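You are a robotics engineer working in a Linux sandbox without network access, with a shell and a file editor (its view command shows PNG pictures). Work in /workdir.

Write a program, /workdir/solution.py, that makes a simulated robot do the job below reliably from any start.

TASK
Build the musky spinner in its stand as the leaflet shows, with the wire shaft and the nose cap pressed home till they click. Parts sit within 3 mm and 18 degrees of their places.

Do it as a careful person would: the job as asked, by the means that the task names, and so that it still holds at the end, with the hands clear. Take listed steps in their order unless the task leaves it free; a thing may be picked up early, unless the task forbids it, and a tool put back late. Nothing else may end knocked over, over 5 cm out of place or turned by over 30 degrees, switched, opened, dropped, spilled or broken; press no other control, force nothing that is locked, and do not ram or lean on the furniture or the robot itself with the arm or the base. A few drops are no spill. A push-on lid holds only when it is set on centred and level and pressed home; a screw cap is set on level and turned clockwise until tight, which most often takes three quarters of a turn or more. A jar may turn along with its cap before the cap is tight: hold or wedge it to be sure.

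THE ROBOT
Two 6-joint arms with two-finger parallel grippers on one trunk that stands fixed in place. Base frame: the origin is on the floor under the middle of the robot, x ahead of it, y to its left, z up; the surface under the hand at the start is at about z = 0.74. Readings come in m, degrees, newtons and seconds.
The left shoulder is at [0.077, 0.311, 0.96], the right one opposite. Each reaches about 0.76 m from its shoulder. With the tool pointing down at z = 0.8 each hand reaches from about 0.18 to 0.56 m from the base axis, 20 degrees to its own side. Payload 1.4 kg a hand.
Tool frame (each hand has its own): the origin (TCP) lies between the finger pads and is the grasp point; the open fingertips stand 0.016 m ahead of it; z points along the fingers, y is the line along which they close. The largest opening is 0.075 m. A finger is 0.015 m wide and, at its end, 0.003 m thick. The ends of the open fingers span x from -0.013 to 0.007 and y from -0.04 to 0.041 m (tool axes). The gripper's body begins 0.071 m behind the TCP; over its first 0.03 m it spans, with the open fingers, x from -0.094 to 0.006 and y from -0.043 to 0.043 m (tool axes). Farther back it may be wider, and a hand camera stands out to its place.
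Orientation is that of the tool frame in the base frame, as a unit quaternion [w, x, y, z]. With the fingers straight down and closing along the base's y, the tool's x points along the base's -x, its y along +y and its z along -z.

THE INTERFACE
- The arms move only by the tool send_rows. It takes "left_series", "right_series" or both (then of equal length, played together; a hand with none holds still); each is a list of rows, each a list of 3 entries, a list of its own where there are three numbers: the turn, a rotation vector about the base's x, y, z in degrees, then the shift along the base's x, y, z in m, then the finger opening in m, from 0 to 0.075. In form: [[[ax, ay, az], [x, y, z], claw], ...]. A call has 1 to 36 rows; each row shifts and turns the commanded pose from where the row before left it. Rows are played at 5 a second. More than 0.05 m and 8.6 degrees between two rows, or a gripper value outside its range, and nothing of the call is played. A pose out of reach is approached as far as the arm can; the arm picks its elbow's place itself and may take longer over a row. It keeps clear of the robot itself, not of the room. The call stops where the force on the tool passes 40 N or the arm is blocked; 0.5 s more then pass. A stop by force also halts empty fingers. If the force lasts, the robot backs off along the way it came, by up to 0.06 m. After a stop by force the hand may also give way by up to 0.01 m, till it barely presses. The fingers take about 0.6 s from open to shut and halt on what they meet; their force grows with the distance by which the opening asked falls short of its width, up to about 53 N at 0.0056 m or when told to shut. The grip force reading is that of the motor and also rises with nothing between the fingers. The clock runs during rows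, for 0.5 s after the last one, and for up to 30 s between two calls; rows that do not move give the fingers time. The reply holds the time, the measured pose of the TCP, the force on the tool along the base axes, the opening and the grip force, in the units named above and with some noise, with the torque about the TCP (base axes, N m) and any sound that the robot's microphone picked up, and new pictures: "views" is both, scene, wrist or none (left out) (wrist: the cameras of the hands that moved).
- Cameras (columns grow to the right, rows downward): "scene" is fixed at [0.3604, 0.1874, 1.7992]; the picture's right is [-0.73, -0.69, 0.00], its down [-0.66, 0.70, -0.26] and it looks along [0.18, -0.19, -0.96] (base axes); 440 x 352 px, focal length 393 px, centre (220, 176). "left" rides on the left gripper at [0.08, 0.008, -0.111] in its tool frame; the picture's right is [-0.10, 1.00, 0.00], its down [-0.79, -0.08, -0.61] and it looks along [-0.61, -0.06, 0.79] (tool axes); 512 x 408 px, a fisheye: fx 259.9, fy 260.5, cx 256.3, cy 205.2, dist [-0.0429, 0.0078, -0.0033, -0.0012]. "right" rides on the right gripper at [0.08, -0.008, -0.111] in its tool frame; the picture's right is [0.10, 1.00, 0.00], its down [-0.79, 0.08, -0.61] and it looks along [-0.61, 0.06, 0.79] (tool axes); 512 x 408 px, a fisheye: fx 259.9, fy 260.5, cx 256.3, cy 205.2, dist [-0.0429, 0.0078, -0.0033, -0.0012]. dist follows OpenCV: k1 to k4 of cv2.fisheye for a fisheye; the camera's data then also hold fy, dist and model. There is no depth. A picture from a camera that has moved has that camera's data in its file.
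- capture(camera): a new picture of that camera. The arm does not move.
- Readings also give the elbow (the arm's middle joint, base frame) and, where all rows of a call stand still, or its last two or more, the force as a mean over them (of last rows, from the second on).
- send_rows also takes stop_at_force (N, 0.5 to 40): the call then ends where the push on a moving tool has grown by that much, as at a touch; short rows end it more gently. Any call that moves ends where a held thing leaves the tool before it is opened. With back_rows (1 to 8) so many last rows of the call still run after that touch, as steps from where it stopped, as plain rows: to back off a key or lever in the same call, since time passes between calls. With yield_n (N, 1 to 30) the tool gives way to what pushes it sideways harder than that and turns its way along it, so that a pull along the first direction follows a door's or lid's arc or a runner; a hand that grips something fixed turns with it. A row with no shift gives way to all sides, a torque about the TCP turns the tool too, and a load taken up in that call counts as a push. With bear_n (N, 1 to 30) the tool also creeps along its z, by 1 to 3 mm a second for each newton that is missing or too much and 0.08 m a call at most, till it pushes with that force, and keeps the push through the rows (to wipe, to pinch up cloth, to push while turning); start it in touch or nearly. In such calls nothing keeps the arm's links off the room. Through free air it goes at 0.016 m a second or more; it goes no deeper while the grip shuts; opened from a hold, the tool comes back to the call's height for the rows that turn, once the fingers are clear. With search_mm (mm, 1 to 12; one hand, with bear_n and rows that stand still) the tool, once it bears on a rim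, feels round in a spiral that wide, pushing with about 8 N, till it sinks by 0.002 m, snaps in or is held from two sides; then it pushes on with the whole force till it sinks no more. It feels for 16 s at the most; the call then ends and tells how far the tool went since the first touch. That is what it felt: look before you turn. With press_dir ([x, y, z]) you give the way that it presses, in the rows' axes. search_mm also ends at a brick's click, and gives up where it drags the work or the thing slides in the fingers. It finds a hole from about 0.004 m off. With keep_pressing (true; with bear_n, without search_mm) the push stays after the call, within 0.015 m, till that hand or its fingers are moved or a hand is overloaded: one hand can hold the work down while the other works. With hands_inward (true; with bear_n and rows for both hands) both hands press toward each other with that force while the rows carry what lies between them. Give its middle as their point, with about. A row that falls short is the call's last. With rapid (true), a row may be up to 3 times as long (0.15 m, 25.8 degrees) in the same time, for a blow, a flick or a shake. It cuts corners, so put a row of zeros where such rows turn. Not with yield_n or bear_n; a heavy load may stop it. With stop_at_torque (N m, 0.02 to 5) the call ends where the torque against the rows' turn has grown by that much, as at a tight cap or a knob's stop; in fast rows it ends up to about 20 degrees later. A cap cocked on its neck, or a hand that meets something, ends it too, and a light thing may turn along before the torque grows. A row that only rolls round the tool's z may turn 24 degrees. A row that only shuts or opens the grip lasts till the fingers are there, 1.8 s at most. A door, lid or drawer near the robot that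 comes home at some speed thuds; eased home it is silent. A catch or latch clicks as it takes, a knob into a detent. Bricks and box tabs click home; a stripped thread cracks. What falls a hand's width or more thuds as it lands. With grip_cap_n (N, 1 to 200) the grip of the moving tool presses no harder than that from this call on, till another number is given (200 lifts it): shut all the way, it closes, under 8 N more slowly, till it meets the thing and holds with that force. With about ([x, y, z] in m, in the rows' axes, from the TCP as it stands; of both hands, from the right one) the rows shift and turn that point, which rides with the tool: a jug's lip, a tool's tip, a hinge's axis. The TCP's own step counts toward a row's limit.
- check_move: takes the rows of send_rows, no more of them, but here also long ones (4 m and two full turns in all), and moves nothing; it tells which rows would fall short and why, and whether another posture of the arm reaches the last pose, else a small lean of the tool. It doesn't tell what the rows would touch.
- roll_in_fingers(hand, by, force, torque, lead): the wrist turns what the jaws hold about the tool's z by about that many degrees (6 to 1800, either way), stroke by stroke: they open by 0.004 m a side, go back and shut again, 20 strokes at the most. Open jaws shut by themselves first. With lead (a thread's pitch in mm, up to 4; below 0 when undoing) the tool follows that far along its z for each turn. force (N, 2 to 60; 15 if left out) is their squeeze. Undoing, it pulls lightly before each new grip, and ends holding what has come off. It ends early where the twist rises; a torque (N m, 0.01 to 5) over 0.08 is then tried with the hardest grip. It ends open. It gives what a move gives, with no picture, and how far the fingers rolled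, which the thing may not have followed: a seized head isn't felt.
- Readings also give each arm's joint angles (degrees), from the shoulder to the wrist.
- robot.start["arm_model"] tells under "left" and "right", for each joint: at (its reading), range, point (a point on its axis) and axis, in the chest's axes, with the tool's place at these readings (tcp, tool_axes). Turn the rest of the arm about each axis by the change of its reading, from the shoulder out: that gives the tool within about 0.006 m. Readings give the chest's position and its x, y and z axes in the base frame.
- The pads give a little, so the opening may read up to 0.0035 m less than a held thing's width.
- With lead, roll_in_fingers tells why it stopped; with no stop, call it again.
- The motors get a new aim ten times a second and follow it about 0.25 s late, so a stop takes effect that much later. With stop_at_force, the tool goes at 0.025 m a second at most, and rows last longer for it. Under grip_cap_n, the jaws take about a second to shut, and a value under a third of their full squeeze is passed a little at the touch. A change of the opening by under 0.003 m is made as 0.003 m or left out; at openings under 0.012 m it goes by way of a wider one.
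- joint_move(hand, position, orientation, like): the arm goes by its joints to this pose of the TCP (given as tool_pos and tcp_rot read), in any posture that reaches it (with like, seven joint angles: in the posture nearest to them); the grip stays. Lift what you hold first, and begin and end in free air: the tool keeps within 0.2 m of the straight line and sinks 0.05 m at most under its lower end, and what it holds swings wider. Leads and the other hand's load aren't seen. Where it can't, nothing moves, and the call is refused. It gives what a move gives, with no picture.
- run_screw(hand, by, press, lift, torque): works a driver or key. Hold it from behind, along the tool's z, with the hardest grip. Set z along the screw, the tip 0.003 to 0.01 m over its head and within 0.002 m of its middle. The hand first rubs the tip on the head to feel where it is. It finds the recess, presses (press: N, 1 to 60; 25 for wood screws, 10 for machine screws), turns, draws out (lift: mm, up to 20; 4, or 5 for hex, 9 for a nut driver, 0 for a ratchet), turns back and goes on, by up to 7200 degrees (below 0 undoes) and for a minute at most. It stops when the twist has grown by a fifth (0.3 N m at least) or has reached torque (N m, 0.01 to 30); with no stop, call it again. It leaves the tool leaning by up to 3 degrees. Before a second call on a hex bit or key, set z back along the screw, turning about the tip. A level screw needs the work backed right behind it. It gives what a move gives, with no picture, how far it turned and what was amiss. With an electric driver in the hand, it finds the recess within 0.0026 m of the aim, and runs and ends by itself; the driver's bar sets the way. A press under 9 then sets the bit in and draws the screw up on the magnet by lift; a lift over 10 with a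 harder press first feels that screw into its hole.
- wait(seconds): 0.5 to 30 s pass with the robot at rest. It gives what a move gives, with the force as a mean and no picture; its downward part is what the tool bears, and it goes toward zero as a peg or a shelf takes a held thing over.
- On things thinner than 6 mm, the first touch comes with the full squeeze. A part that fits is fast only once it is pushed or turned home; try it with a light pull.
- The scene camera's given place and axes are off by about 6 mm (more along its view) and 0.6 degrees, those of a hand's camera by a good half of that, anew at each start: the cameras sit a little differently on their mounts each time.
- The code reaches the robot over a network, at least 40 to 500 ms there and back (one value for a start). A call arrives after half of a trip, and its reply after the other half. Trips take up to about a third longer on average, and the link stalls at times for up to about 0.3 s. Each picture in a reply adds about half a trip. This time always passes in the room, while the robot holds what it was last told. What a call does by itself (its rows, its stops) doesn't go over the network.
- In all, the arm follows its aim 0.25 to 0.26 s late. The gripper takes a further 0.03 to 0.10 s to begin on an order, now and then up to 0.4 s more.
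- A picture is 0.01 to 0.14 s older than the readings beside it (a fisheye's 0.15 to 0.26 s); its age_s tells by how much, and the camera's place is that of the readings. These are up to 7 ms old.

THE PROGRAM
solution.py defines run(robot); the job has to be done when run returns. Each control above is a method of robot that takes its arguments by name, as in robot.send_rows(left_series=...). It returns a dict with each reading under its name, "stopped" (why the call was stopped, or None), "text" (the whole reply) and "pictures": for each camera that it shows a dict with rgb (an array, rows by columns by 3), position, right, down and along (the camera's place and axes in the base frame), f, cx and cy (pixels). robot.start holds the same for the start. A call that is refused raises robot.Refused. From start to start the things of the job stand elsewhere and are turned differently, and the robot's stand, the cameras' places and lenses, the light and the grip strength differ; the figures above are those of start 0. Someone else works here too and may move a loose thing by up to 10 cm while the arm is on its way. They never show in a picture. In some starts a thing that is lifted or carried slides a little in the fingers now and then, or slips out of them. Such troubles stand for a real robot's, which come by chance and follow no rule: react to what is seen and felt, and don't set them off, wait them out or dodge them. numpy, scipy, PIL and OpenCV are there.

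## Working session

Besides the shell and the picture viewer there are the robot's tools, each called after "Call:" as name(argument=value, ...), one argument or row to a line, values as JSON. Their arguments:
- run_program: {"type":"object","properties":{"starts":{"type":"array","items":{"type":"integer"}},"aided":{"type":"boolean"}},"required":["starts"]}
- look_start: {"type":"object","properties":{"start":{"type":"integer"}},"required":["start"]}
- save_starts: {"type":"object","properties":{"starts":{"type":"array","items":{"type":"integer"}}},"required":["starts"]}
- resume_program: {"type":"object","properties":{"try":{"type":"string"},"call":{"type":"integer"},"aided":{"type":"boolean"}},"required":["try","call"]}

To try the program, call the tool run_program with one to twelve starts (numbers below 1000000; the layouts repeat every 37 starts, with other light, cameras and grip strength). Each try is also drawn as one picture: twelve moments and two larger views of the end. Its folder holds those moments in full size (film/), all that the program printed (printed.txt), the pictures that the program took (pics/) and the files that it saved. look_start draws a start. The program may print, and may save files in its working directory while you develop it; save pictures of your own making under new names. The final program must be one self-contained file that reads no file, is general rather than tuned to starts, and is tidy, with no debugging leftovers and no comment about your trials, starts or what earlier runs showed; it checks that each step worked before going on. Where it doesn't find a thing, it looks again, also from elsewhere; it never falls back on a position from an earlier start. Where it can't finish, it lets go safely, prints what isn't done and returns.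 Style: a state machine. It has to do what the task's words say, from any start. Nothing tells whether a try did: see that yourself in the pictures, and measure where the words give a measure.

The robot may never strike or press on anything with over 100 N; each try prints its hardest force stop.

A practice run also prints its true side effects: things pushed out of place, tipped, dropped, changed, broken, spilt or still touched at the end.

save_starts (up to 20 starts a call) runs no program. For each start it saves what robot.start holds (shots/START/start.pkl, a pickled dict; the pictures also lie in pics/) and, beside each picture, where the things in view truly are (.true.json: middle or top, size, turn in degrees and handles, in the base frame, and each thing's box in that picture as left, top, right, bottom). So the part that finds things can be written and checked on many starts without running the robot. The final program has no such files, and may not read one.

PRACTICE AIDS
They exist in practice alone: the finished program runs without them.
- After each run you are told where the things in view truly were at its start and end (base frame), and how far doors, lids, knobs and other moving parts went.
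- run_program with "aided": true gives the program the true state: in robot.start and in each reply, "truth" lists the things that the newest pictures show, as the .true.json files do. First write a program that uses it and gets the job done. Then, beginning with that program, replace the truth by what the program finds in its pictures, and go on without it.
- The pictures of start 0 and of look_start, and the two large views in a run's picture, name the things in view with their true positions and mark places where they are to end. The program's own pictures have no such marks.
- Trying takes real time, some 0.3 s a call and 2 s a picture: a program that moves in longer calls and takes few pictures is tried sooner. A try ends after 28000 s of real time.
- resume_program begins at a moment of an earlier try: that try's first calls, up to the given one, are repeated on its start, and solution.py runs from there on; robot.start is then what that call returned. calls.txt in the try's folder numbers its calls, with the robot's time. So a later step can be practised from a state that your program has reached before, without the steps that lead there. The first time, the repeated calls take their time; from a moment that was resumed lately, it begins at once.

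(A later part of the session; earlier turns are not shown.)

```bash
cd /workdir && cat src/e_bench.py
```

```text
# ---------------------------------------------------------------- what is where

# Places to look at, mirrored for the right hand, and from how many sides.
ON_BOARD = ((-0.09, 0.19, 1), (0.09, 0.22, 2), (0.11, 0.03, 2), (-0.07, 0.03, 1))
OFF_BOARD = ((-0.2, 0.08, 2), (-0.17, 0.26, 1), (0.0, 0.3, 2), (0.19, 0.25, 2), (0.2, 0.08, 2))
PARKED = np.radians([-12, -5, 100, 50, 90, 0])
# The tilt of a spoon that lies on the face of one blade.
ON_FACE = 118


def coloured(view, colour):
    """Which pixels have that colour; None for the greys, which only their outlines tell from the ground."""
    r, g, b = cv2.split(view.image + 6)
    tests = {'red': lambda: (r > 2 * g) & (r > 1.8 * b) & (g < 1.45 * b) & (r > 40),
             'green': lambda: (g > 1.3 * r) & (g > 1.5 * b) & (g > 35),
             'purple': lambda: (b > 1.5 * g) & (r > 1.15 * g) & (b > 35),
             'orange': lambda: (r > 1.55 * g) & (g > 1.45 * b) & (r > 40),
             'brass': lambda: (r > 1.05 * g) & (r < 1.55 * g) & (g > 1.7 * b) & (r > 40)}
    return tests[colour]() if colour in tests else None


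def colour_spots(view):
    """Directions, in the camera's frame, of the red, green and purple spots of a picture."""
    spots = {}
    for colour in ('red', 'green', 'purple'):
        _, _, stats, centres = cv2.connectedComponentsWithStats(coloured(view, colour).astype(np.uint8))
        spots[colour] = np.vstack([view.directions(centres[1:][stats[1:, 4] >= 8]), [0, 0, -1]])
    return spots


def spot_misses(view, camera):
    """For each coloured part of the kit: how far the nearest spot of its colour is from where it should show."""
    misses = []
    for design in (GREEN, FIRST_RED, SECOND_RED, BULLET, SHAFT):
        away = view.spots[design.pieces[0].colour] - unit(apply(inverse(camera), design.seat + UP * design.height / 2))
        misses.append(away[np.argmin((away * away).sum(1))])
    return np.array(misses)


def tilted(yaw, tilt, spin):
    """A part's turn, from angles in degrees: spun about its bore, tilted, and then turned about the vertical."""
    return yawed(yaw * DEG) @ rot([tilt * DEG, 0, 0]) @ yawed(spin * DEG)


def resting(design, place, R):
    """The pose of a part that rests, turned like that, with the middle of its coloured portion over a place."""
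    middle = R @ design.mark.mean(0) * [1, 1, 0]
    return pose(np.append(place[:2], float(ground(place)) - (design.points @ R[2]).min()) - middle, R)


def ways_to_rest(design, R):
    """How a part that is turned like R may be laid on level ground, each way with a cost.

    That is the nearest of its rests; a spoon that lies on its face had better be rolled onto its edges."""
    def nearest(rests):
        turns = [tilted(0, tilt, spin) for tilt, spin in rests]
        turns = [yawed(math.atan2(M[1, 0] - M[0, 1], M[0, 0] + M[1, 1])) @ L for L in turns for M in [R @ L.T]]
        return max(turns, key=lambda L: np.sum(L * R))

    level = nearest(itertools.product(design.rests, range(0, 360, 180 if design.bladed else 5)))
    face = nearest([(ON_FACE, 90), (ON_FACE, 270)])
    if design.bladed and np.sum(face * R) > np.sum(level * R):
        return [(0, nearest([(max(design.rests), spin)])) for spin in (0, 180)] + [(2, face)]
    return [(0, level)]


def settled(design, T):
    """The pose of a lying spoon, made exact if it is nearly that in which it rests on level ground."""
    level = ways_to_rest(design, T[:3, :3])[0][1]
    if np.linalg.norm(rotvec(level @ T[:3, :3].T)) < 8 * DEG and not np.ptp(ground(apply(T, design.points))):
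        return resting(design, middle_of(design, T), level)
    return T


def spoon_poses(design, views, place, count=6):
    """Different poses of a spoon round a place, lying in any way, that lay the rims of its blades on edges.

    Many poses are drawn at random; in each round the best are kept and improved by ever smaller changes."""
    random, maps, centre = np.random.default_rng(0), [EdgeMap(v, place) for v in views], design.mark.mean(0)
    rims = np.vstack([blade.points[:32:2] for blade in design.pieces[1:]]) - centre
    hull = np.vstack([rims, design.pieces[0].points[::8] - centre])
    R = Rotation.from_quat(random.normal(size=(30000, 4))).as_matrix()[:, None]
    p = place + random.normal(size=(30000, 1, 3)) * 0.011
    for keep, width, step in ((900, 5, 3), (500, 4, 2.5), (300, 3, 2), (200, 3, 1.5), (120, 2, 1.2), (80, 2, 0.8),
                              (50, 1, 0.6), (50, 1, 0.4)):
        X = p[:, :, None] + hull @ R.swapaxes(2, 3)
        sunk = (ground(X) - X[..., 2]).max(2)
        lift = (sunk if p.shape[1] == 1 else np.maximum(0, sunk - 1.5 * MM))[..., None] * UP
        p, loops = p + lift, (X + lift[:, :, None])[:, :, :len(rims)].reshape(*sunk.shape, 2, -1, 3)
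        for edges in maps:
            edges.widen(width)
        blades = sum(edges.score(loops) for edges in maps)
        score = blades.sum(2) + blades.min(2)
        rows = np.argsort(-score.max(1))[:keep]
        R, p = R[rows, score.argmax(1)[rows]], p[rows, score.argmax(1)[rows]]
        change = random.normal(size=(keep, 9000 // keep, 6)) * step * np.repeat([0.7 * MM, 2.5 * DEG], 3)
        change[:, 0] = 0
        turns = Rotation.from_rotvec(change[..., 3:].reshape(-1, 3)).as_matrix().reshape(keep, -1, 3, 3)
        R, p = turns @ R[:, None], p[:, None] + change[..., :3]
    poses = []
    for turn, middle in zip(R[:, 0], p[:, 0]):
        T = pose(middle - turn @ centre, turn)
        if all(np.linalg.norm(T[:3, 3] - P[:3, 3]) > 5 * MM or abs(T[:3, 0] @ P[:3, 0]) < 0.97 for P in poses):
            poses.append(T)
    return poses[:count]


def middle_of(design, T):
    return apply(T, design.mark.mean(0))


def merit(design, body):
    """How far a fit is to be believed: its match, less a little for an unsteady pose or a place by the leaflet."""
    R = body.T[:3, :3]
    steady = min(abs(angle_between(R[:, 2], UP) / DEG - tilt) for tilt in design.rests + (ON_FACE,)) < 12
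    return match(body) - 0.08 * (not steady) - 0.2 * (middle_of(design, body.T)[0] > 0.21)


def skin_of(pieces, T):
    return apply(T, np.vstack([piece.skin for piece in pieces]))


class Bench:
    """The two hands and all that they know of the things on the table."""

    def __init__(self, robot):
        self.robot = robot
        self.hands = [Hand(robot, 'left'), Hand(robot, 'right')]
        self.things = {d: Body(d.pieces, pose(d.seat)) for d in LEAFLET if d.seat is not None}
        self.pegs = Body(PEGS, pose())
        self.missing = dict.fromkeys([STAND, SKIRT, LARGE_SPOON, SMALL_SPOON])
        self.views, self.doubts = [], collections.Counter()

    def other(self, hand):
        return self.hands[hand is self.hands[0]]

    def place(self, design, T):
        """Notes where a thing is; the stand stays upright and keeps what is built on it."""
        if design is STAND:
            T = pose([*T[:2, 3], float(ground(T[:3, 3]))])
        elif design.bladed and T[2, 2] < 0.7:
            T = settled(design, T)
        self.things[design] = Body(self.things[design].pieces if design in self.things else design.pieces, T)
        self.missing.pop(design, None)

    def lose(self, design, near):
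        """Notes that a thing has to be looked for, and where to begin."""
        self.missing[design] = np.array([near[0], near[1], 0.01])
        if design is not STAND:
            self.things.pop(design, None)

    def recognises(self, design, body, share):
        """Whether about that share of a fitted outline lies on edges. Less is asked after each time that it did not."""
        enough = match(body) > share * design.contrast * 0.88 ** self.doubts[design]
        self.doubts[design] += not enough
        return enough

    def scenery(self, *without):
        """The known things as bodies that stay where they are in a fit; only those on their pegs count in it."""
        return [self.pegs] + [Body(b.pieces, b.T, weight=self.seated(d)) for d, b in self.things.items()
                              if d not in without]

    def seated(self, design):
        return design.seat is not None and np.linalg.norm(self.things[design].p - design.seat) < 2 * MM

    def obstacles(self, *without):
        return np.vstack([skin_of(b.pieces, b.T) for b in self.scenery(*without)])

    def room(self, hand, opening=None, without=(), alone=False, careful=False, cargo=True, extra=()):
        """careful: keep above all loose things, as some of them have not been found yet."""
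        points, other = np.vstack([self.obstacles(*without), *extra]), None if alone else self.other(hand)
        if other:
            points = np.vstack([points, other.cloud()])
            if other.held:
                points = np.vstack([points, skin_of(other.held.pieces, other.T @ other.held.T)])
        load = skin_of(hand.held.pieces, hand.held.T) if hand.held and cargo else None
        return Room(hand, points, hand.opening if opening is None else opening, load, 0.065 if careful else -1.0, other)

    def travel(self, hand, goal, opening=None, speed=0.035, **options):
        """Takes a hand to joint angles by a clear way, parking the other one if that is in the way.

        The fingers narrow to the opening before the way, or widen to it after."""
        hand.drift, pause = pose(), []
        if opening is not None and opening < hand.claw:
            hand.claw, pause = opening, [hand.q]
        for attempt in range(3):
            room = self.room(hand, hand.claw or hand.opening, careful=bool(self.missing))
            way = room.route(goal, thorough=attempt > 0) if room.of_arm(goal) > 2 * MM else None
            if way and (attempt or hand.allowed(way)):
                with contextlib.suppress(NoWay):
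                    return hand.follow(pause + way, speed, opening=opening, **options)
                pause = []
            if not self.park(self.other(hand)) and self.park(hand):
                self.park(self.other(hand))
        raise NoWay(f'no clear way for the {hand.name} hand')

    def park(self, hand):
        """Takes a hand up to its own side, and tells whether there was a way."""
        hand.drift = pose()
        if np.abs(hand.q - PARKED).max() < 5 * DEG:
            return True
        way = self.room(hand).route(PARKED, thorough=True)
        if way and hand.allowed(way):
            hand.follow(way, 0.035)
            return True
        return False

    # -- finding the board and the errors of the arms

    def first_look(self):
        """Pictures from poses that are high and near enough to be safe before anything is known."""
        self.views = []

        def go(hand, x, y, z, heading, pitch, roll, **options):
            s = hand.side
            q = hand.chain.solve(pose([x, 0.05 + s * y, z], tool_axes(s * heading * DEG, pitch * DEG, s * roll * DEG)))
            return hand.follow([q], 0.04, hold=2, **options)

        for hand in self.hands:
            for pitch in (65, 78, 50):
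                go(hand, 0.37, 0.3 - 0.05 * hand.side, 1.05, 0, pitch, 0)
                if hand.find_mount():
                    break
            else:
                raise Trouble(f'the {hand.name} camera does not show the fingers clearly')
        for hand in self.hands:
            for spot in ((.34, .26, .93, -40, 28, 18), (.29, .2, 1.0, -15, 3, 0), (.37, .07, .93, -12, 22, -22),
                         (.28, .03, .95, -40, 10, 0), (.35, .16, .99, 15, 12, 22), (.36, .22, .92, -5, 15, -20)):
                self.views.append(hand.view(go(hand, *spot, picture=True)))
            go(hand, 0.27, 0.38, 1.02, 0, 20, 0)

    def find_board(self):
        """Places the board, and with it both arms, by the kit's coloured parts."""
        for view in self.views:
            view.spots = colour_spots(view)

        def support(shift):
            misses = np.vstack([spot_misses(v, shifted(v.T, -shift)) for v in self.views])
            return np.exp(-0.5 * (misses ** 2).sum(1) / 0.07 ** 2).sum()

        origin = max(grid(0.24, 0.03) + [0.48, 0.05, 0.749], key=support)
        for hand in self.hands:
            hand.frame, hand.errors = pose(-origin), Hand.USUAL.copy()
            views = [v for v in self.views if v.hand is hand]

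            def misses(errors):
                return np.vstack([spot_misses(v, hand.tool_at(v.q, v.play, errors) @ hand.mount) for v in views])

            for width in (0.09, 0.05, 0.025, 0.012):
                weight = 3 / width / (1 + (misses(hand.errors) ** 2).sum(1, keepdims=True) / width ** 2)
                hand.calibrate(lambda errors: (misses(errors) * weight).ravel(), 2)
            if (np.linalg.norm(misses(hand.errors), axis=1) < 0.015).sum() < 2 * len(views):
                raise Trouble('the kit is not in sight')

    def landmarks(self, eye, *without):
        return self.scenery(*without) + [Body(board_edges(eye), pose(), weight=0.3)]

    def register(self, view, shift=0.7 * MM, turn=0.15 * DEG, reaches=(3, 2, 1.5), loose=(), without=(), aside=0.0):
        """Corrects a view's pose by the known things in it; loose bodies are fitted along with it.

        aside: so far round its pose the view is first tried."""
        hand = view.hand
        view.tool = hand.tool_at(view.q, view.play)
        view.T = view.tool @ hand.mount
        view.own[0].T = view.tool
        known = self.landmarks(view.p, *without)
        fans = [grid(aside, 0.6 * MM) @ view.T[:3, :3].T] if aside else []
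        if hand.shortfall(view.q) > 2 * MM:
            joints = hand.bones(view.q)[0]
            fans.insert(0, np.outer(np.arange(-2 * MM, 1.3 * hand.shortfall(view.q), MM), unit(joints[2] - joints[0])))
        for offsets in fans:
            score = sweep([view], [b for b in known if b.weight] + list(loose), offsets)
            view.T = shifted(view.T, -offsets[np.argmax(score * (1 - 4 * np.linalg.norm(offsets, axis=1)))])
            view.own[0].T = view.T @ inverse(hand.mount)
        view.loosen([shift] * 3 + [turn] * 3)
        fit([view], known + list(loose), reaches)
        view.own[0].T = view.T @ inverse(hand.mount)
        view.matched = sum(b.seen[0, 1] for b in known[:-1])
        view.covariance = view.basis @ np.linalg.inv(view.information) @ view.basis.T
        view.loosen([0] * 6)
        return view

    def refine_arms(self, reaches):
        """Fits the arms' errors to the outlines of the kit in all pictures so far."""
        for hand in self.hands:
            views = [self.register(v, 4 * MM, 1 * DEG, reaches) for v in self.views if v.hand is hand]
            views = [v for v in views if v.matched > 40]
            if len(views) < 4:
                raise Trouble('the kit does not show clearly')
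            floor = np.diag([0.4 * MM] * 3 + [0.07 * DEG] * 3) ** 2
            roots = [np.linalg.cholesky(np.linalg.inv(4 * v.covariance + floor)).T for v in views]
            hand.calibrate(lambda errors: np.concatenate([
                root @ difference(hand.tool_at(v.q, v.play, errors) @ hand.mount, v.T)
                for v, root in zip(views, roots)]))
        for view in self.views:
            self.register(view)

    # -- looking

    def vantages(self, point, hands, seen_from=(), distances=(0.2, 0.26, 0.34), elevations=(50, 35, 65), dip=20,
                 without=()):
        """Hands and their joint angles for a clear view of a point, from a side not yet used; the best first.

        dip: how far under the camera's axis the point is to show."""
        options = []
        for hand, turn, (i, distance), (j, elevation) in itertools.product(
                hands, range(-90, 91, 15), enumerate(distances), enumerate(elevations)):
            heading = hand.bearing(point) + turn * DEG
            sight = yawed(heading) @ [math.cos(elevation * DEG), 0, -math.sin(elevation * DEG)]
            apart = [angle_between(sight, s) / DEG for s in seen_from]
            sameness = max([0] + [max(60 - a, 2 * (a - 75)) for a in apart])
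            options.append((abs(turn) / 60 + 0.6 * i + 0.3 * j + sameness / 12 + 4 * hand.span(point), len(options),
                            hand, heading, sight, distance, elevation))
        rooms = {hand: self.room(hand, WIDE, alone=True, careful=bool(self.missing)) for hand in hands}
        solids = self.obstacles(*without) - point
        for _, _, hand, heading, sight, distance, elevation in sorted(options):
            along = -solids @ sight
            if ((along > 0.02) & (np.linalg.norm(solids + along[:, None] * sight, axis=1) < 0.008)).sum() > 3:
                continue
            R = tool_axes(heading, (53 + dip - elevation) * DEG)
            q = hand.solve(pose(point - distance * sight - R @ hand.mount[:3, 3], R))
            if q is not None and q[2] > 32 * DEG and rooms[hand].of_arm(q) > 0.015:
                yield hand, q

    def look_at(self, point, count=2, hands=None, **options):
        """Registered views of a point from different sides."""
        views, hands = [], hands or [hand for hand in self.hands if not hand.held]
        for _ in range(count):
            vantages = self.vantages(point, hands, [unit(point - v.p) for v in views], **options)
            for hand, q in itertools.islice(vantages, 0, 9, 3):
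                with contextlib.suppress(NoWay):
                    view = hand.view(self.travel(hand, q, WIDE, picture=True))
                    views.append(self.register(view, without=options.get('without', ())))
                    break
        return views

    def scan(self, spots):
        """Views of these places of both halves of the table, so many of each."""
        views = []
        for side, (x, y, count) in itertools.product(self.hands, spots):
            views += self.look_at(np.array([x, y * side.side, 0.01]), count, None if side.held else [side],
                                  distances=(0.24, 0.3, 0.38))
        return views

    def board_in(self, views):
        """The board's pose in these views, and by how much it matches better there than where it was."""
        edges = [piece for eye in ((1, 1, 0), (-1, -1, 0)) for piece in board_edges(np.array(eye))[:2]]
        pieces = PEGS + edges + board_edges(np.zeros(3))[4:]
        others, offsets, guesses = [Body(b.pieces, b.T, weight=0) for b in self.scenery()[1:]], grid(0.04, 0.002), []
        for yaw in np.radians(np.arange(-6, 6.5, 0.75)):
            score = sweep(views, [Body(pieces, pose(R=yawed(yaw)))], offsets, others)
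            guesses.append((score.max(), pose(offsets[score.argmax()], yawed(yaw))))
        boards = [Body(pieces, T, [3 * MM, 3 * MM, 0, 0, 0, 1 * DEG]) for T in (pose(), max(guesses, key=first)[1])]
        for board in boards:
            fit(views, [board] + others, (4, 3))
            fit([copy.copy(v).loosen([0.7 * MM] * 3 + [0.15 * DEG] * 3) for v in views], [board] + others, (3, 2, 1.5))
        return boards[1].T, match(boards[1]) - match(boards[0])

    def follow_board(self):
        """Looks whether the board has been pushed; if so, the frame of the work goes along with it."""
        views = self.scan([(0.07, 0.19, 1), (-0.06, 0.16, 1)])
        for view in views:
            view.T = view.tool @ view.hand.mount
            view.own[0].T = view.tool
        T, gain = self.board_in(views)
        if gain > 0.1:
            self.views = []
            for hand in self.hands:
                hand.frame = inverse(T) @ hand.frame

    # -- finding a part

    def evidence(self, design, view):
        """Per pixel: how much it looks like the part, and whether it shows anything but known things."""
        like = coloured(view, design.colour)
        free = np.ones(view.image.shape[:2], np.uint8)
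        for body in self.scenery(design) + view.own:
            for piece in body.pieces:
                o = Outline(view, body, piece, 5.0)
                if len(o.X):
                    corners = np.round(o.polygon).astype(np.int32)
                    cv2.polylines(free, [corners], False, 0, 8)
                    if piece.kind == 'solid':
                        cv2.fillPoly(free, [corners], 0)
        if like is None:
            smooth = cv2.GaussianBlur(view.image, (0, 0), 0.6)
            slope = np.linalg.norm(np.dstack([cv2.Sobel(smooth, -1, i, 1 - i, scale=0.25) for i in (0, 1)]), axis=2)
            like = np.clip(slope / (view.grain + 0.035 * smooth.mean(2)) - 0.8, 0, 1)
            for corners in (RIM, RIM + UP * TABLE):
                cv2.polylines(free, [view.trace(corners)], True, 0, 6)
            cv2.polylines(free, [view.trace(LABEL)], True, 0, 6)
            cv2.fillPoly(free, [view.trace(LABEL)], 0)
            free *= cv2.fillPoly(np.zeros_like(free), [view.trace(FIELD)], 1)
        return np.dstack([like * free, free]).astype(np.float32)

    def likely_places(self, design, views, count):
        """Places where the views agree that there is something like the part."""
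        step = 3 * MM
        X = np.stack(np.meshgrid(np.arange(-0.18, 0.23, step), np.arange(-0.3, 0.295, step), [0.0], indexing='ij'),
                     -1)[:, :, 0]
        size = np.ptp(design.mark, axis=0)
        heights = [0.03, 0.05] if design is STAND else np.array([0.3, 0.7]) * size.min()
        total = np.zeros(X.shape[:2] + (len(heights), 2))
        for view in views:
            image = self.evidence(design, view)
            for k, height in enumerate(heights):
                X[..., 2] = ground(X) + height
                uv = view.project(X)
                nearness = np.minimum(1, 0.25 / np.linalg.norm(X - view.p, axis=2)) ** 2
                total[:, :, k] += view.sample(uv, image) * (view.inside(uv, 8) * nearness)[..., None]
        score = ((total[..., 0] / (total[..., 1] + 0.1 * len(views) + 1e-6)) ** 2).sum(2)
        score = cv2.GaussianBlur(score, (0, 0), size.max() / 5 / step)
        places = []
        for _ in range(count):
            places.append(X.reshape(-1, 3)[score.argmax()].copy())
            score[np.linalg.norm((X - places[-1])[..., :2], axis=2) < 0.03] = -1
        return places

    def loosened(self, design, T, shift=3 * MM, turn=6 * DEG):
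        """A body for a part at about T, free in the ways in which it can differ from that."""
        pieces = self.things[design].pieces if design in self.things else design.pieces
        if not design.bladed and T[2, 2] > 0.99:
            return Body(pieces, T, [shift, shift, shift / 4, turn / 6, turn / 6, 0])
        return Body(pieces, T, [shift] * 3 + [turn, turn, turn * design.bladed], T[:3, :3])

    def best_views(self, views, point, count):
        """The views that show a point best, from different sides."""
        def worth(view):
            ray = unit(apply(inverse(view.T), [point]))
            hidden = any(np.isfinite(o.meets(ray)[0]) for o in view.own_outlines())
            return (view.inside(view.project(point), 12) and not hidden) / np.linalg.norm(point - view.p)

        worths, chosen = {v: worth(v) for v in views}, []
        while len(chosen) < count and worths and max(worths.values()) > 0:
            chosen.append(max(worths, key=worths.get))
            for v in worths:
                worths[v] *= min(1, angle_between(point - v.p, point - chosen[-1].p) / (40 * DEG))
            del worths[chosen[-1]]
        return chosen

    def guesses(self, design, views, place, others):
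        """Poses of a part round a place that are worth fitting."""
        if design.bladed:
            return spoon_poses(design, views, place)
        offsets, guesses = grid(0.024, 0.002), []
        if design.seat is not None and np.linalg.norm((design.seat - place)[:2]) < 0.025:
            guesses.append((1.0, pose(design.seat)))
        for tilt in design.rests:
            for yaw in range(0, 360, 3 if design is SHAFT else 12) if tilt else [0]:
                T = resting(design, place, tilted(yaw, tilt, 0))
                score = sweep(views[:3], [Body(design.pieces, T)], offsets, others)
                guesses.append((score.max(), shifted(T, offsets[score.argmax()])))
        return [T for _, T in sorted(guesses, key=first)[-3:]]

    def identify(self, design, views, place):
        """The part's best fit round a place, with its merit."""
        views, best = self.best_views(views, place, 4), (0.0, None)
        others = [Body([p for p in b.pieces if np.linalg.norm(apply(b.T, p.points.mean(0)) - place) < 0.15],
                       b.T, weight=0) for b in self.scenery(design)]
        for T in self.guesses(design, views, place, others) if views else []:
            body = self.loosened(design, T, 4 * MM, 8 * DEG)
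            fit(views, [body] + others, (4, 3))
            fit([copy.copy(v).loosen([0.5 * MM] * 3 + [0.1 * DEG] * 3) for v in views], [body] + others, (3, 2, 1.5))
            best = max(best, (merit(design, body), body), key=first)
        return best

    def search(self, design, views, places=None):
        """The part's best fit round one of the places, or anywhere on or beside the board, with its merit."""
        best = (0.0, None)
        for place in places or self.likely_places(design, views, 5):
            best = max(best, self.identify(design, views, place), key=first)
            if best[0] > 0.65:
                return best
        if best[1]:
            best = max(best, self.identify(design, views, middle_of(design, best[1].T)), key=first)
        return best

    def locate(self, design):
        """Looks for a missing thing: round its last place, then all over the board, then beside it."""
        if self.missing[design] is not None:
            self.views += self.look_at(self.missing[design], distances=(0.3, 0.26, 0.36), without=[design])
        for spots, needed in (((), 0.48), (ON_BOARD, 0.48), (OFF_BOARD, 0.38)):
            self.views += self.scan(spots)
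            quality, body = self.search(design, self.views)
            if 0.25 < quality < 0.7:
                self.views += self.look_at(middle_of(design, body.T), without=[design])
                quality, body = self.search(design, self.views)
            if quality > needed:
                return self.place(design, body.T)
        self.views = []
        raise Trouble(f'the {design.name} is nowhere to be seen')

    def measure(self, design):
        """Places a loose thing exactly, by two close views."""
        T = self.things[design].T
        views = self.look_at(middle_of(design, T), distances=(0.17, 0.21, 0.26, 0.34), without=[design])
        body = self.loosened(design, T, 2 * MM, 5 * DEG)
        others = [Body(b.pieces, b.T, weight=0) for b in self.scenery(design)]
        fit(views, [body] + others, (5, 3))
        fit([copy.copy(v).loosen([0.4 * MM] * 3 + [0.08 * DEG] * 3) for v in views], [body] + others, (3, 2, 1.5))
        if match(body) < 0.65:
            body = max((match(body), body), self.search(design, views, [middle_of(design, T)]), key=first)[1]
        if not self.recognises(design, body, 0.54):
            self.lose(design, T[:3, 3])
            raise Trouble(f'the {design.name} is not where it was')
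        self.place(design, body.T)
```

```bash
cd /workdir && cat src/f_plan.py
```

```text
# ---------------------------------------------------------------- how to hold a part and where to put it

STANDOFF, LIFT, EASE = 30 * MM, 36 * MM, 4 * MM
MOST_ATTEMPTS = 12
TANG = 18.5 * MM
TIP = STAND.height + WIRE_LENGTH


def seat_height(design):
    """The height of a part's foot over the stand's foot, once it is built in."""
    if design is NOSE:
        return TIP - 10.5 * MM
    return STAND.height + sum(d.height for d in LEAFLET[:LEAFLET.index(design)])


def entry_height(design):
    """The height of a part's foot when it begins to enter."""
    return STAND.height + TANG if design is SHAFT else TIP


def hover_height(design):
    """The height of a part's foot at which all of it is well above what it goes onto."""
    return (STAND.height if design is SHAFT else TIP) - design.points[:, 2].min() + 16 * MM


def release_height(design, held):
    """How far down a part can be carried before the wire's tip comes near the palm."""
    seat = seat_height(design) + (0 if design in PRESSED else 2.5 * MM)
    along = np.arange(0, TIP - seat, 2 * MM)
    near = PALM.distance(apply(held, along[:, None] * UP)) < 6 * MM
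    return TIP - along[near.argmax()] if near.any() and design is not SHAFT else seat


class Grasp:
    """A way for one hand to take a part: the tool's axes R, and the point of the part that the pads meet.

    normal: that of the blade, if one is pinched. held: the part's pose in the tool's frame once it is gripped."""

    def __init__(self, hand, R, part, point, width, normal=None):
        self.hand, self.point, self.width, self.normal = hand, point, width, normal
        self.opening = width + (13 if normal is None else 17) * MM
        T = pose(apply(part, point) - R @ PAD, R)
        tips = apply(T, [(x, y * (self.opening / 2 + 0.002), 0.0137) for x in (-0.0045, 0.007) for y in (-1, 1)])
        self.short = max(0, (ground(tips) + 0.8 * MM - tips[:, 2]).max() / -R[2, 2])
        self.T = backed(T, self.short)
        self.approach = inverse(part) @ self.T
        self.held = self.closed(inverse(self.approach))
        self.q = self.cost = None

    def closed(self, held):
        """Where the closing fingers take a part that lies like this between them."""
        point, R = apply(held, self.point), np.eye(3)
        if self.normal is not None:
            normal = held[:3, :3] @ self.normal
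            R = turn_onto(normal * np.sign(normal[1]), [0, 1, 0])
        return pose(point * [1, 0, 1], R) @ pose(-point) @ held


def body_grasps(hand, design, part, rolls):
    """Grasps across a part's bore, each with a cost."""
    for azimuth, (rank, lean), roll in itertools.product(range(0, 360, 10), enumerate(design.leans), rolls):
        R = part[:3, :3] @ tool_axes(azimuth * DEG, lean * DEG, roll * DEG)
        if R[2, 2] < -0.42 and abs(R[2, 1]) < 0.4:
            cost = 3 * abs(R[2, 1]) + (0.25 * rank if part[2, 2] > 0.7 else abs(lean - 85) / 30)
            yield cost, Grasp(hand, R, part, UP * design.pinch_height, design.width)


def blade_grasps(hand, design, part):
    """Grasps of a blade of a lying spoon by its faces, each with a cost. A flat, rolled hand reaches farthest."""
    pitches, rolls, shifts = (0, 15, 28, 38, 46, 52, 58), (*range(-45, 46, 15), 180), (0, -0.007, 0.007)
    if hand.span(part[:3, 3]) > 0.66:
        pitches, rolls, shifts = (38, 46, 52, 58, 64, 70), range(-90, 91, 10), shifts + (-0.011, 0.011)
    for blade in design.pieces[1:]:
        middle = blade.points.mean(0)
        along, _, normal = np.linalg.svd(blade.points - middle)[2]
        heading = yaw_of(part[:3, :3] @ normal)
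        for turn, pitch, roll in itertools.product(range(0, 360, 15), pitches, rolls):
            R = tool_axes(heading + turn * DEG, pitch * DEG, roll * DEG)
            askew = math.acos(min(1, abs(R[:, 1] @ part[:3, :3] @ normal))) / DEG
            if askew < 42 and (roll < 180 or pitch < 40) and (pitch or not roll):
                for shift in shifts:
                    yield (1 + (askew / 15) ** 2 + abs(shift) / 0.01 + pitch / 60,
                           Grasp(hand, R, part, middle + shift * along + 2 * MM * part[2, :3], 1.5 * MM, normal))


class Planner:
    """Chooses grasps and places that the arms can reach without touching anything."""

    def __init__(self, bench):
        self.bench = bench
        self.spoon_yaw, self.used, self.attempts = None, [], []

    def note_attempt(self, design, grasp):
        self.attempts.append((design, grasp.T))
        if sum(d is design for d, _ in self.attempts) > MOST_ATTEMPTS:
            raise Trouble(f'the {design.name} has been taken up too often')

    def repeats(self, design, grasp):
        """How often much the same grasp has been tried."""
        return sum(d is design and np.linalg.norm(difference(T, grasp.T) / np.repeat([0.015, 0.5], 3)) < 1
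                   for d, T in self.attempts)

    def grasps(self, design, part, suits=None):
        """Clear grasps of a part at that pose, the best first.

        suits gives a further cost for building the part in, or None; without it any grasp will do."""
        options = []
        for hand in self.bench.hands:
            if hand.span(part[:3, 3]) < 0.78:
                options += body_grasps(hand, design, part, (0,) if suits else (0, 180))
                if not suits and design.bladed and part[2, 2] < 0.7:
                    options += blade_grasps(hand, design, part)
        queue = [(cost + 2 * repeats, k, grasp) for k, (cost, grasp) in enumerate(options)
                 if grasp.short < 2.6 * MM and grasp.hand.span(apply(grasp.T, [-0.044, 0, -0.167])) < 0.63
                 for repeats in [self.repeats(design, grasp)] if repeats < 2 or not suits]
        heapq.heapify(queue)
        itself = [skin_of(self.bench.things[design].pieces, part)]

        @functools.cache
        def rooms(hand, opening, width):
            return (self.bench.room(hand, opening, [design], alone=True, extra=itself),
                    self.bench.room(hand, width + 4 * MM, [design], alone=True))

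        while queue:
            cost, k, grasp = heapq.heappop(queue)
            if grasp.cost is not None:
                yield grasp
                continue
            reached = grasp.q is not None
            if reached:
                further = suits(grasp) if suits else 0
            else:
                further = self.reach(grasp, *rooms(grasp.hand, grasp.opening, grasp.width))
            if further is not None:
                grasp.cost = cost + further if reached else None
                heapq.heappush(queue, (cost + further, k, grasp))

    @staticmethod
    def reach(grasp, room, closing):
        """Sets the joint angles just short of a grasp; gives a cost for posture and narrow gaps, or None.

        room is that of the open fingers, closing that of the nearly shut ones among the other things."""
        hand, q = grasp.hand, grasp.hand.solve(grasp.T)
        if q is None or min(room.of_tool(backed(grasp.T, s), EASE) for s in (0, 0.008, 0.018)) < 4.2 * MM:
            return None
        if closing.of_tool(grasp.T, EASE) < 4.2 * MM:
            return None
        ready = hand.solve(backed(grasp.T, STANDOFF), q)
        if ready is None or hand.solve(shifted(grasp.T, LIFT * UP), q) is None:
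            return None
        gaps = np.array([room.of_arm(q, EASE), room.of_arm(ready)]) / MM
        if gaps[0] < 3 or gaps[1] < 6.5:
            return None
        grasp.q = ready
        return hand.chain.strain(q) + 0.5 * q[1] ** 2 + np.maximum(0, [9, 16] - gaps) @ [0.25, 0.12]

    # -- at the stand

    def yaws(self, design):
        """The turns about the wire that suit a part, each with a cost: the spoons hang in line, left to right."""
        if design is LARGE_SPOON:
            return [((side + off) * DEG, abs(off) / 20) for side in (90, -90) for off in (0, -6, 6, -12, 12)]
        if design is SMALL_SPOON:
            along = math.pi / 2 if self.spoon_yaw is None else self.spoon_yaw
            return [(along + side + off * DEG, abs(off) / 4) for side in (0, math.pi) for off in (0, -5, 5)]
        return [(a * DEG, 0) for a in range(0, 360, 10)]

    def turn_at_stand(self, design, hand, held):
        """The least cost of building a held part in, and its turn about the wire then; None if it cannot be done."""
        place, lowest = self.bench.things[STAND].p, release_height(design, held)
        options = []
        for yaw, extra in self.yaws(design):
            poses = [pose(place + UP * z, yawed(yaw)) @ inverse(held) for z in (hover_height(design), lowest)]
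            swerve = abs(wrap(yaw_of(poses[0][:3, 2] + poses[0][:3, 0]) - hand.bearing(place)))
            if swerve < 80 * DEG:
                options.append((extra + swerve ** 2, yaw, poses))
        room = self.bench.room(hand, design.width + 13 * MM, [design, STAND], alone=True, cargo=False,
                               extra=[STAND.pieces[1].skin + place])
        turns = []
        for cost, yaw, poses in sorted(options, key=first):
            if turns and (design not in PRESSED or cost > min(turns)[0] - 0.5):
                break
            postures = [hand.solve(T) for T in poses]
            if all(q is not None for q in postures) and room.of_arm(postures[1]) > 8 * MM:
                cost += max(hand.chain.strain(q) for q in postures) + (lowest - seat_height(design)) / 0.1
                turns.append((cost + (0.25 * (32 - hand.strength(postures[1])) if design in PRESSED else 0), yaw))
        return min(turns, default=None)

    def building_grasp(self, design, part):
        """The best grasp with which a part at that pose can be built in, or None."""
        def suits(grasp):
            turn = self.turn_at_stand(design, grasp.hand, grasp.held)
            return turn and turn[0]

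        return next(self.grasps(design, part, suits), None)

    def post(self, watcher, point, facing, elevations, swept):
        """Joint angles from which a hand sees a point closely while the other one works there, or None.

        facing: the heading of the working hand. swept: the points that it passes through."""
        room = self.bench.room(watcher, WIDE, alone=True, extra=swept)
        options = []
        for turn, distance, (rank, elevation), aside in itertools.product(
                range(45, 140, 10), (0.19, 0.215, 0.25, 0.3), enumerate(elevations), (0, -20, 20)):
            cost = abs(turn - 103) / 20 + distance / 0.03 + 0.4 * rank + abs(aside) / 40
            options.append((cost, facing - watcher.side * turn * DEG, distance, elevation * DEG, aside * DEG))
        fingers = gripper(WIDE)
        for _, heading, distance, elevation, aside in sorted(options):
            sight = yawed(heading) @ [math.cos(elevation), 0, -math.sin(elevation)]
            R = tool_axes(heading + aside, (68 if aside else 50) * DEG - elevation)
            T = pose(point - distance * sight - R @ watcher.mount[:3, 3], R)
            rays = unit(apply(inverse(T), point + np.outer([-0.01, 0.01, 0.03], UP)) - watcher.mount[:3, 3])
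            if all(np.isinf(f.meets(watcher.mount[:3, 3], rays)).all() for f in fingers) and room.of_tool(T) > 0.014:
                q = watcher.solve(T)
                if q is not None and room.of_arm(q) > 0.014:
                    return q
        return None

    # -- setting things elsewhere

    def awkwardness(self, places):
        """How far places of the stand lie outside the range in which both arms work well."""
        spans = np.array([hand.span(places) for hand in self.bench.hands])
        return np.maximum(spans - 0.5, 0.4 - spans).max(0)

    def clearance(self, places, *without):
        """The level distance from places to the nearest thing."""
        return cKDTree(self.bench.obstacles(*without)[:, :2]).query(np.asarray(places)[..., :2])[0]

    def neighbour(self, design):
        """The loose part that lies nearest to a part, and its distance."""
        things = self.bench.things
        skins = {d: skin_of(body.pieces, body.T) for d, body in things.items()}
        gaps = [(cdist(skins[design], skins[d]).min(), d) for d in things
                if d not in (design, STAND) and not self.bench.seated(d)]
        return min(gaps, key=first, default=(np.inf, None))[::-1]

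    def stand_place(self):
        """Where the stand should be, preferring places that are free of loose parts."""
        places = np.array([(x, y, 0) for x in range(-112, 100, 8) for y in range(-56, 57, 8)]) * MM
        places = places[self.clearance(places, STAND, SKIRT, LARGE_SPOON, SMALL_SPOON) > 0.066]
        cost = (self.awkwardness(places) + 0.025 * (self.clearance(places, STAND) < 0.07)
                + 0.05 * np.linalg.norm(places - self.bench.things[STAND].p, axis=1))
        return places[cost.argmin()]

    def free_places(self, design, near, hands, reserved=None):
        """Roomy places on the board within easy reach, the best first; those tried before count less."""
        places = np.array([(x, y, 0) for x in range(-135, 136, 15) for y in range(-240, 241, 15)]) * MM
        gaps = self.clearance(places, design)
        if reserved is not None:
            gaps = np.minimum(gaps, np.linalg.norm(places - reserved, axis=1) - 0.06)
        spans = np.min([np.abs(hand.span(places) - 0.42) for hand in hands], 0)
        cost = spans / 0.1 + np.linalg.norm(places - near, axis=1) / 0.5 - np.minimum(gaps, 0.07) / 0.02
        cost += sum(np.linalg.norm(places - place, axis=1) < 0.035 for d, place in self.used if d is design)
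        cost[gaps < 0.038] = np.inf
        chosen = []
        while len(chosen) < 6 and np.isfinite(cost.min()):
            chosen.append(places[cost.argmin()])
            cost[np.linalg.norm(places - chosen[-1], axis=1) < 0.04] = np.inf
        return chosen

    def can_set_down(self, design, grasp, T):
        postures = [grasp.hand.solve(T)]
        if postures[0] is None:
            return False
        postures += [grasp.hand.solve(P, postures[0]) for P in (backed(T, STANDOFF), shifted(T, LIFT * UP))]
        room = self.bench.room(grasp.hand, grasp.opening, [design], alone=True, cargo=False)
        return room.of_tool(T, EASE) > 4 * MM and all(q is not None and room.of_arm(q, EASE) > 3 * MM for q in postures)

    def shift(self, design, places, build=False):
        """A grasp of a thing, and the tool's pose that sets it down at one of the places.

        build: it is to lie there so that it can be taken and built in."""
        part = self.bench.things[design].T
        grasps = list(itertools.islice(self.grasps(design, part), 16))
        targets = []
        for (cost, level), (rank, place), turn in itertools.product(ways_to_rest(design, part[:3, :3]),
                                                                    enumerate(places), range(-180, 180, 20)):
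            target = resting(design, place, yawed(turn * DEG) @ level)
            outward = min(self.bench.hands, key=lambda hand: hand.span(place)).bearing(place)
            askew = abs(wrap(yaw_of(target[:3, 2]) - outward)) if level[2, 2] < 0.7 else 0
            targets.append((cost + askew + 0.3 * rank + abs(turn) / 200, len(targets), target))
        plans = []
        for _, _, target in sorted(targets):
            grasp = next((g for g in grasps if self.can_set_down(design, g, target @ inverse(g.held))), None)
            if grasp:
                then = self.building_grasp(design, target) if build else grasp
                plans.append((then.cost if then else 99, len(plans), grasp, target))
                if not build or min(plans)[0] < 1.5 + 0.25 * len(plans):
                    break
        if plans:
            _, _, grasp, target = min(plans)
            self.used.append((design, middle_of(design, target)))
            return grasp, target @ inverse(grasp.held)
        if not grasps or design is STAND:
            raise Trouble(f'the {design.name} cannot be taken')
        return grasps[0], self.drop_off(design, grasps[0], grasps[0].held)

    def drop_off(self, design, grasp, held):
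        """The tool's pose that lets a part go just over a free place, however it sits in the fingers."""
        hand = grasp.hand
        points = np.vstack([hand.hull(grasp.opening), apply(held, design.points)])
        for place, pitch, turn in itertools.product(self.free_places(design, grasp.T[:3, 3], [hand]),
                                                    (40, 20, 0), (0, 40, -40)):
            R = tool_axes(hand.bearing(place) + turn * DEG, pitch * DEG)
            T = pose(place - R @ PAD * [1, 1, 0] + UP * (5 * MM - (points @ R[2]).min()), R)
            if self.can_set_down(design, grasp, T):
                return T
        raise Trouble(f'there is no room to put the {design.name} down')
```

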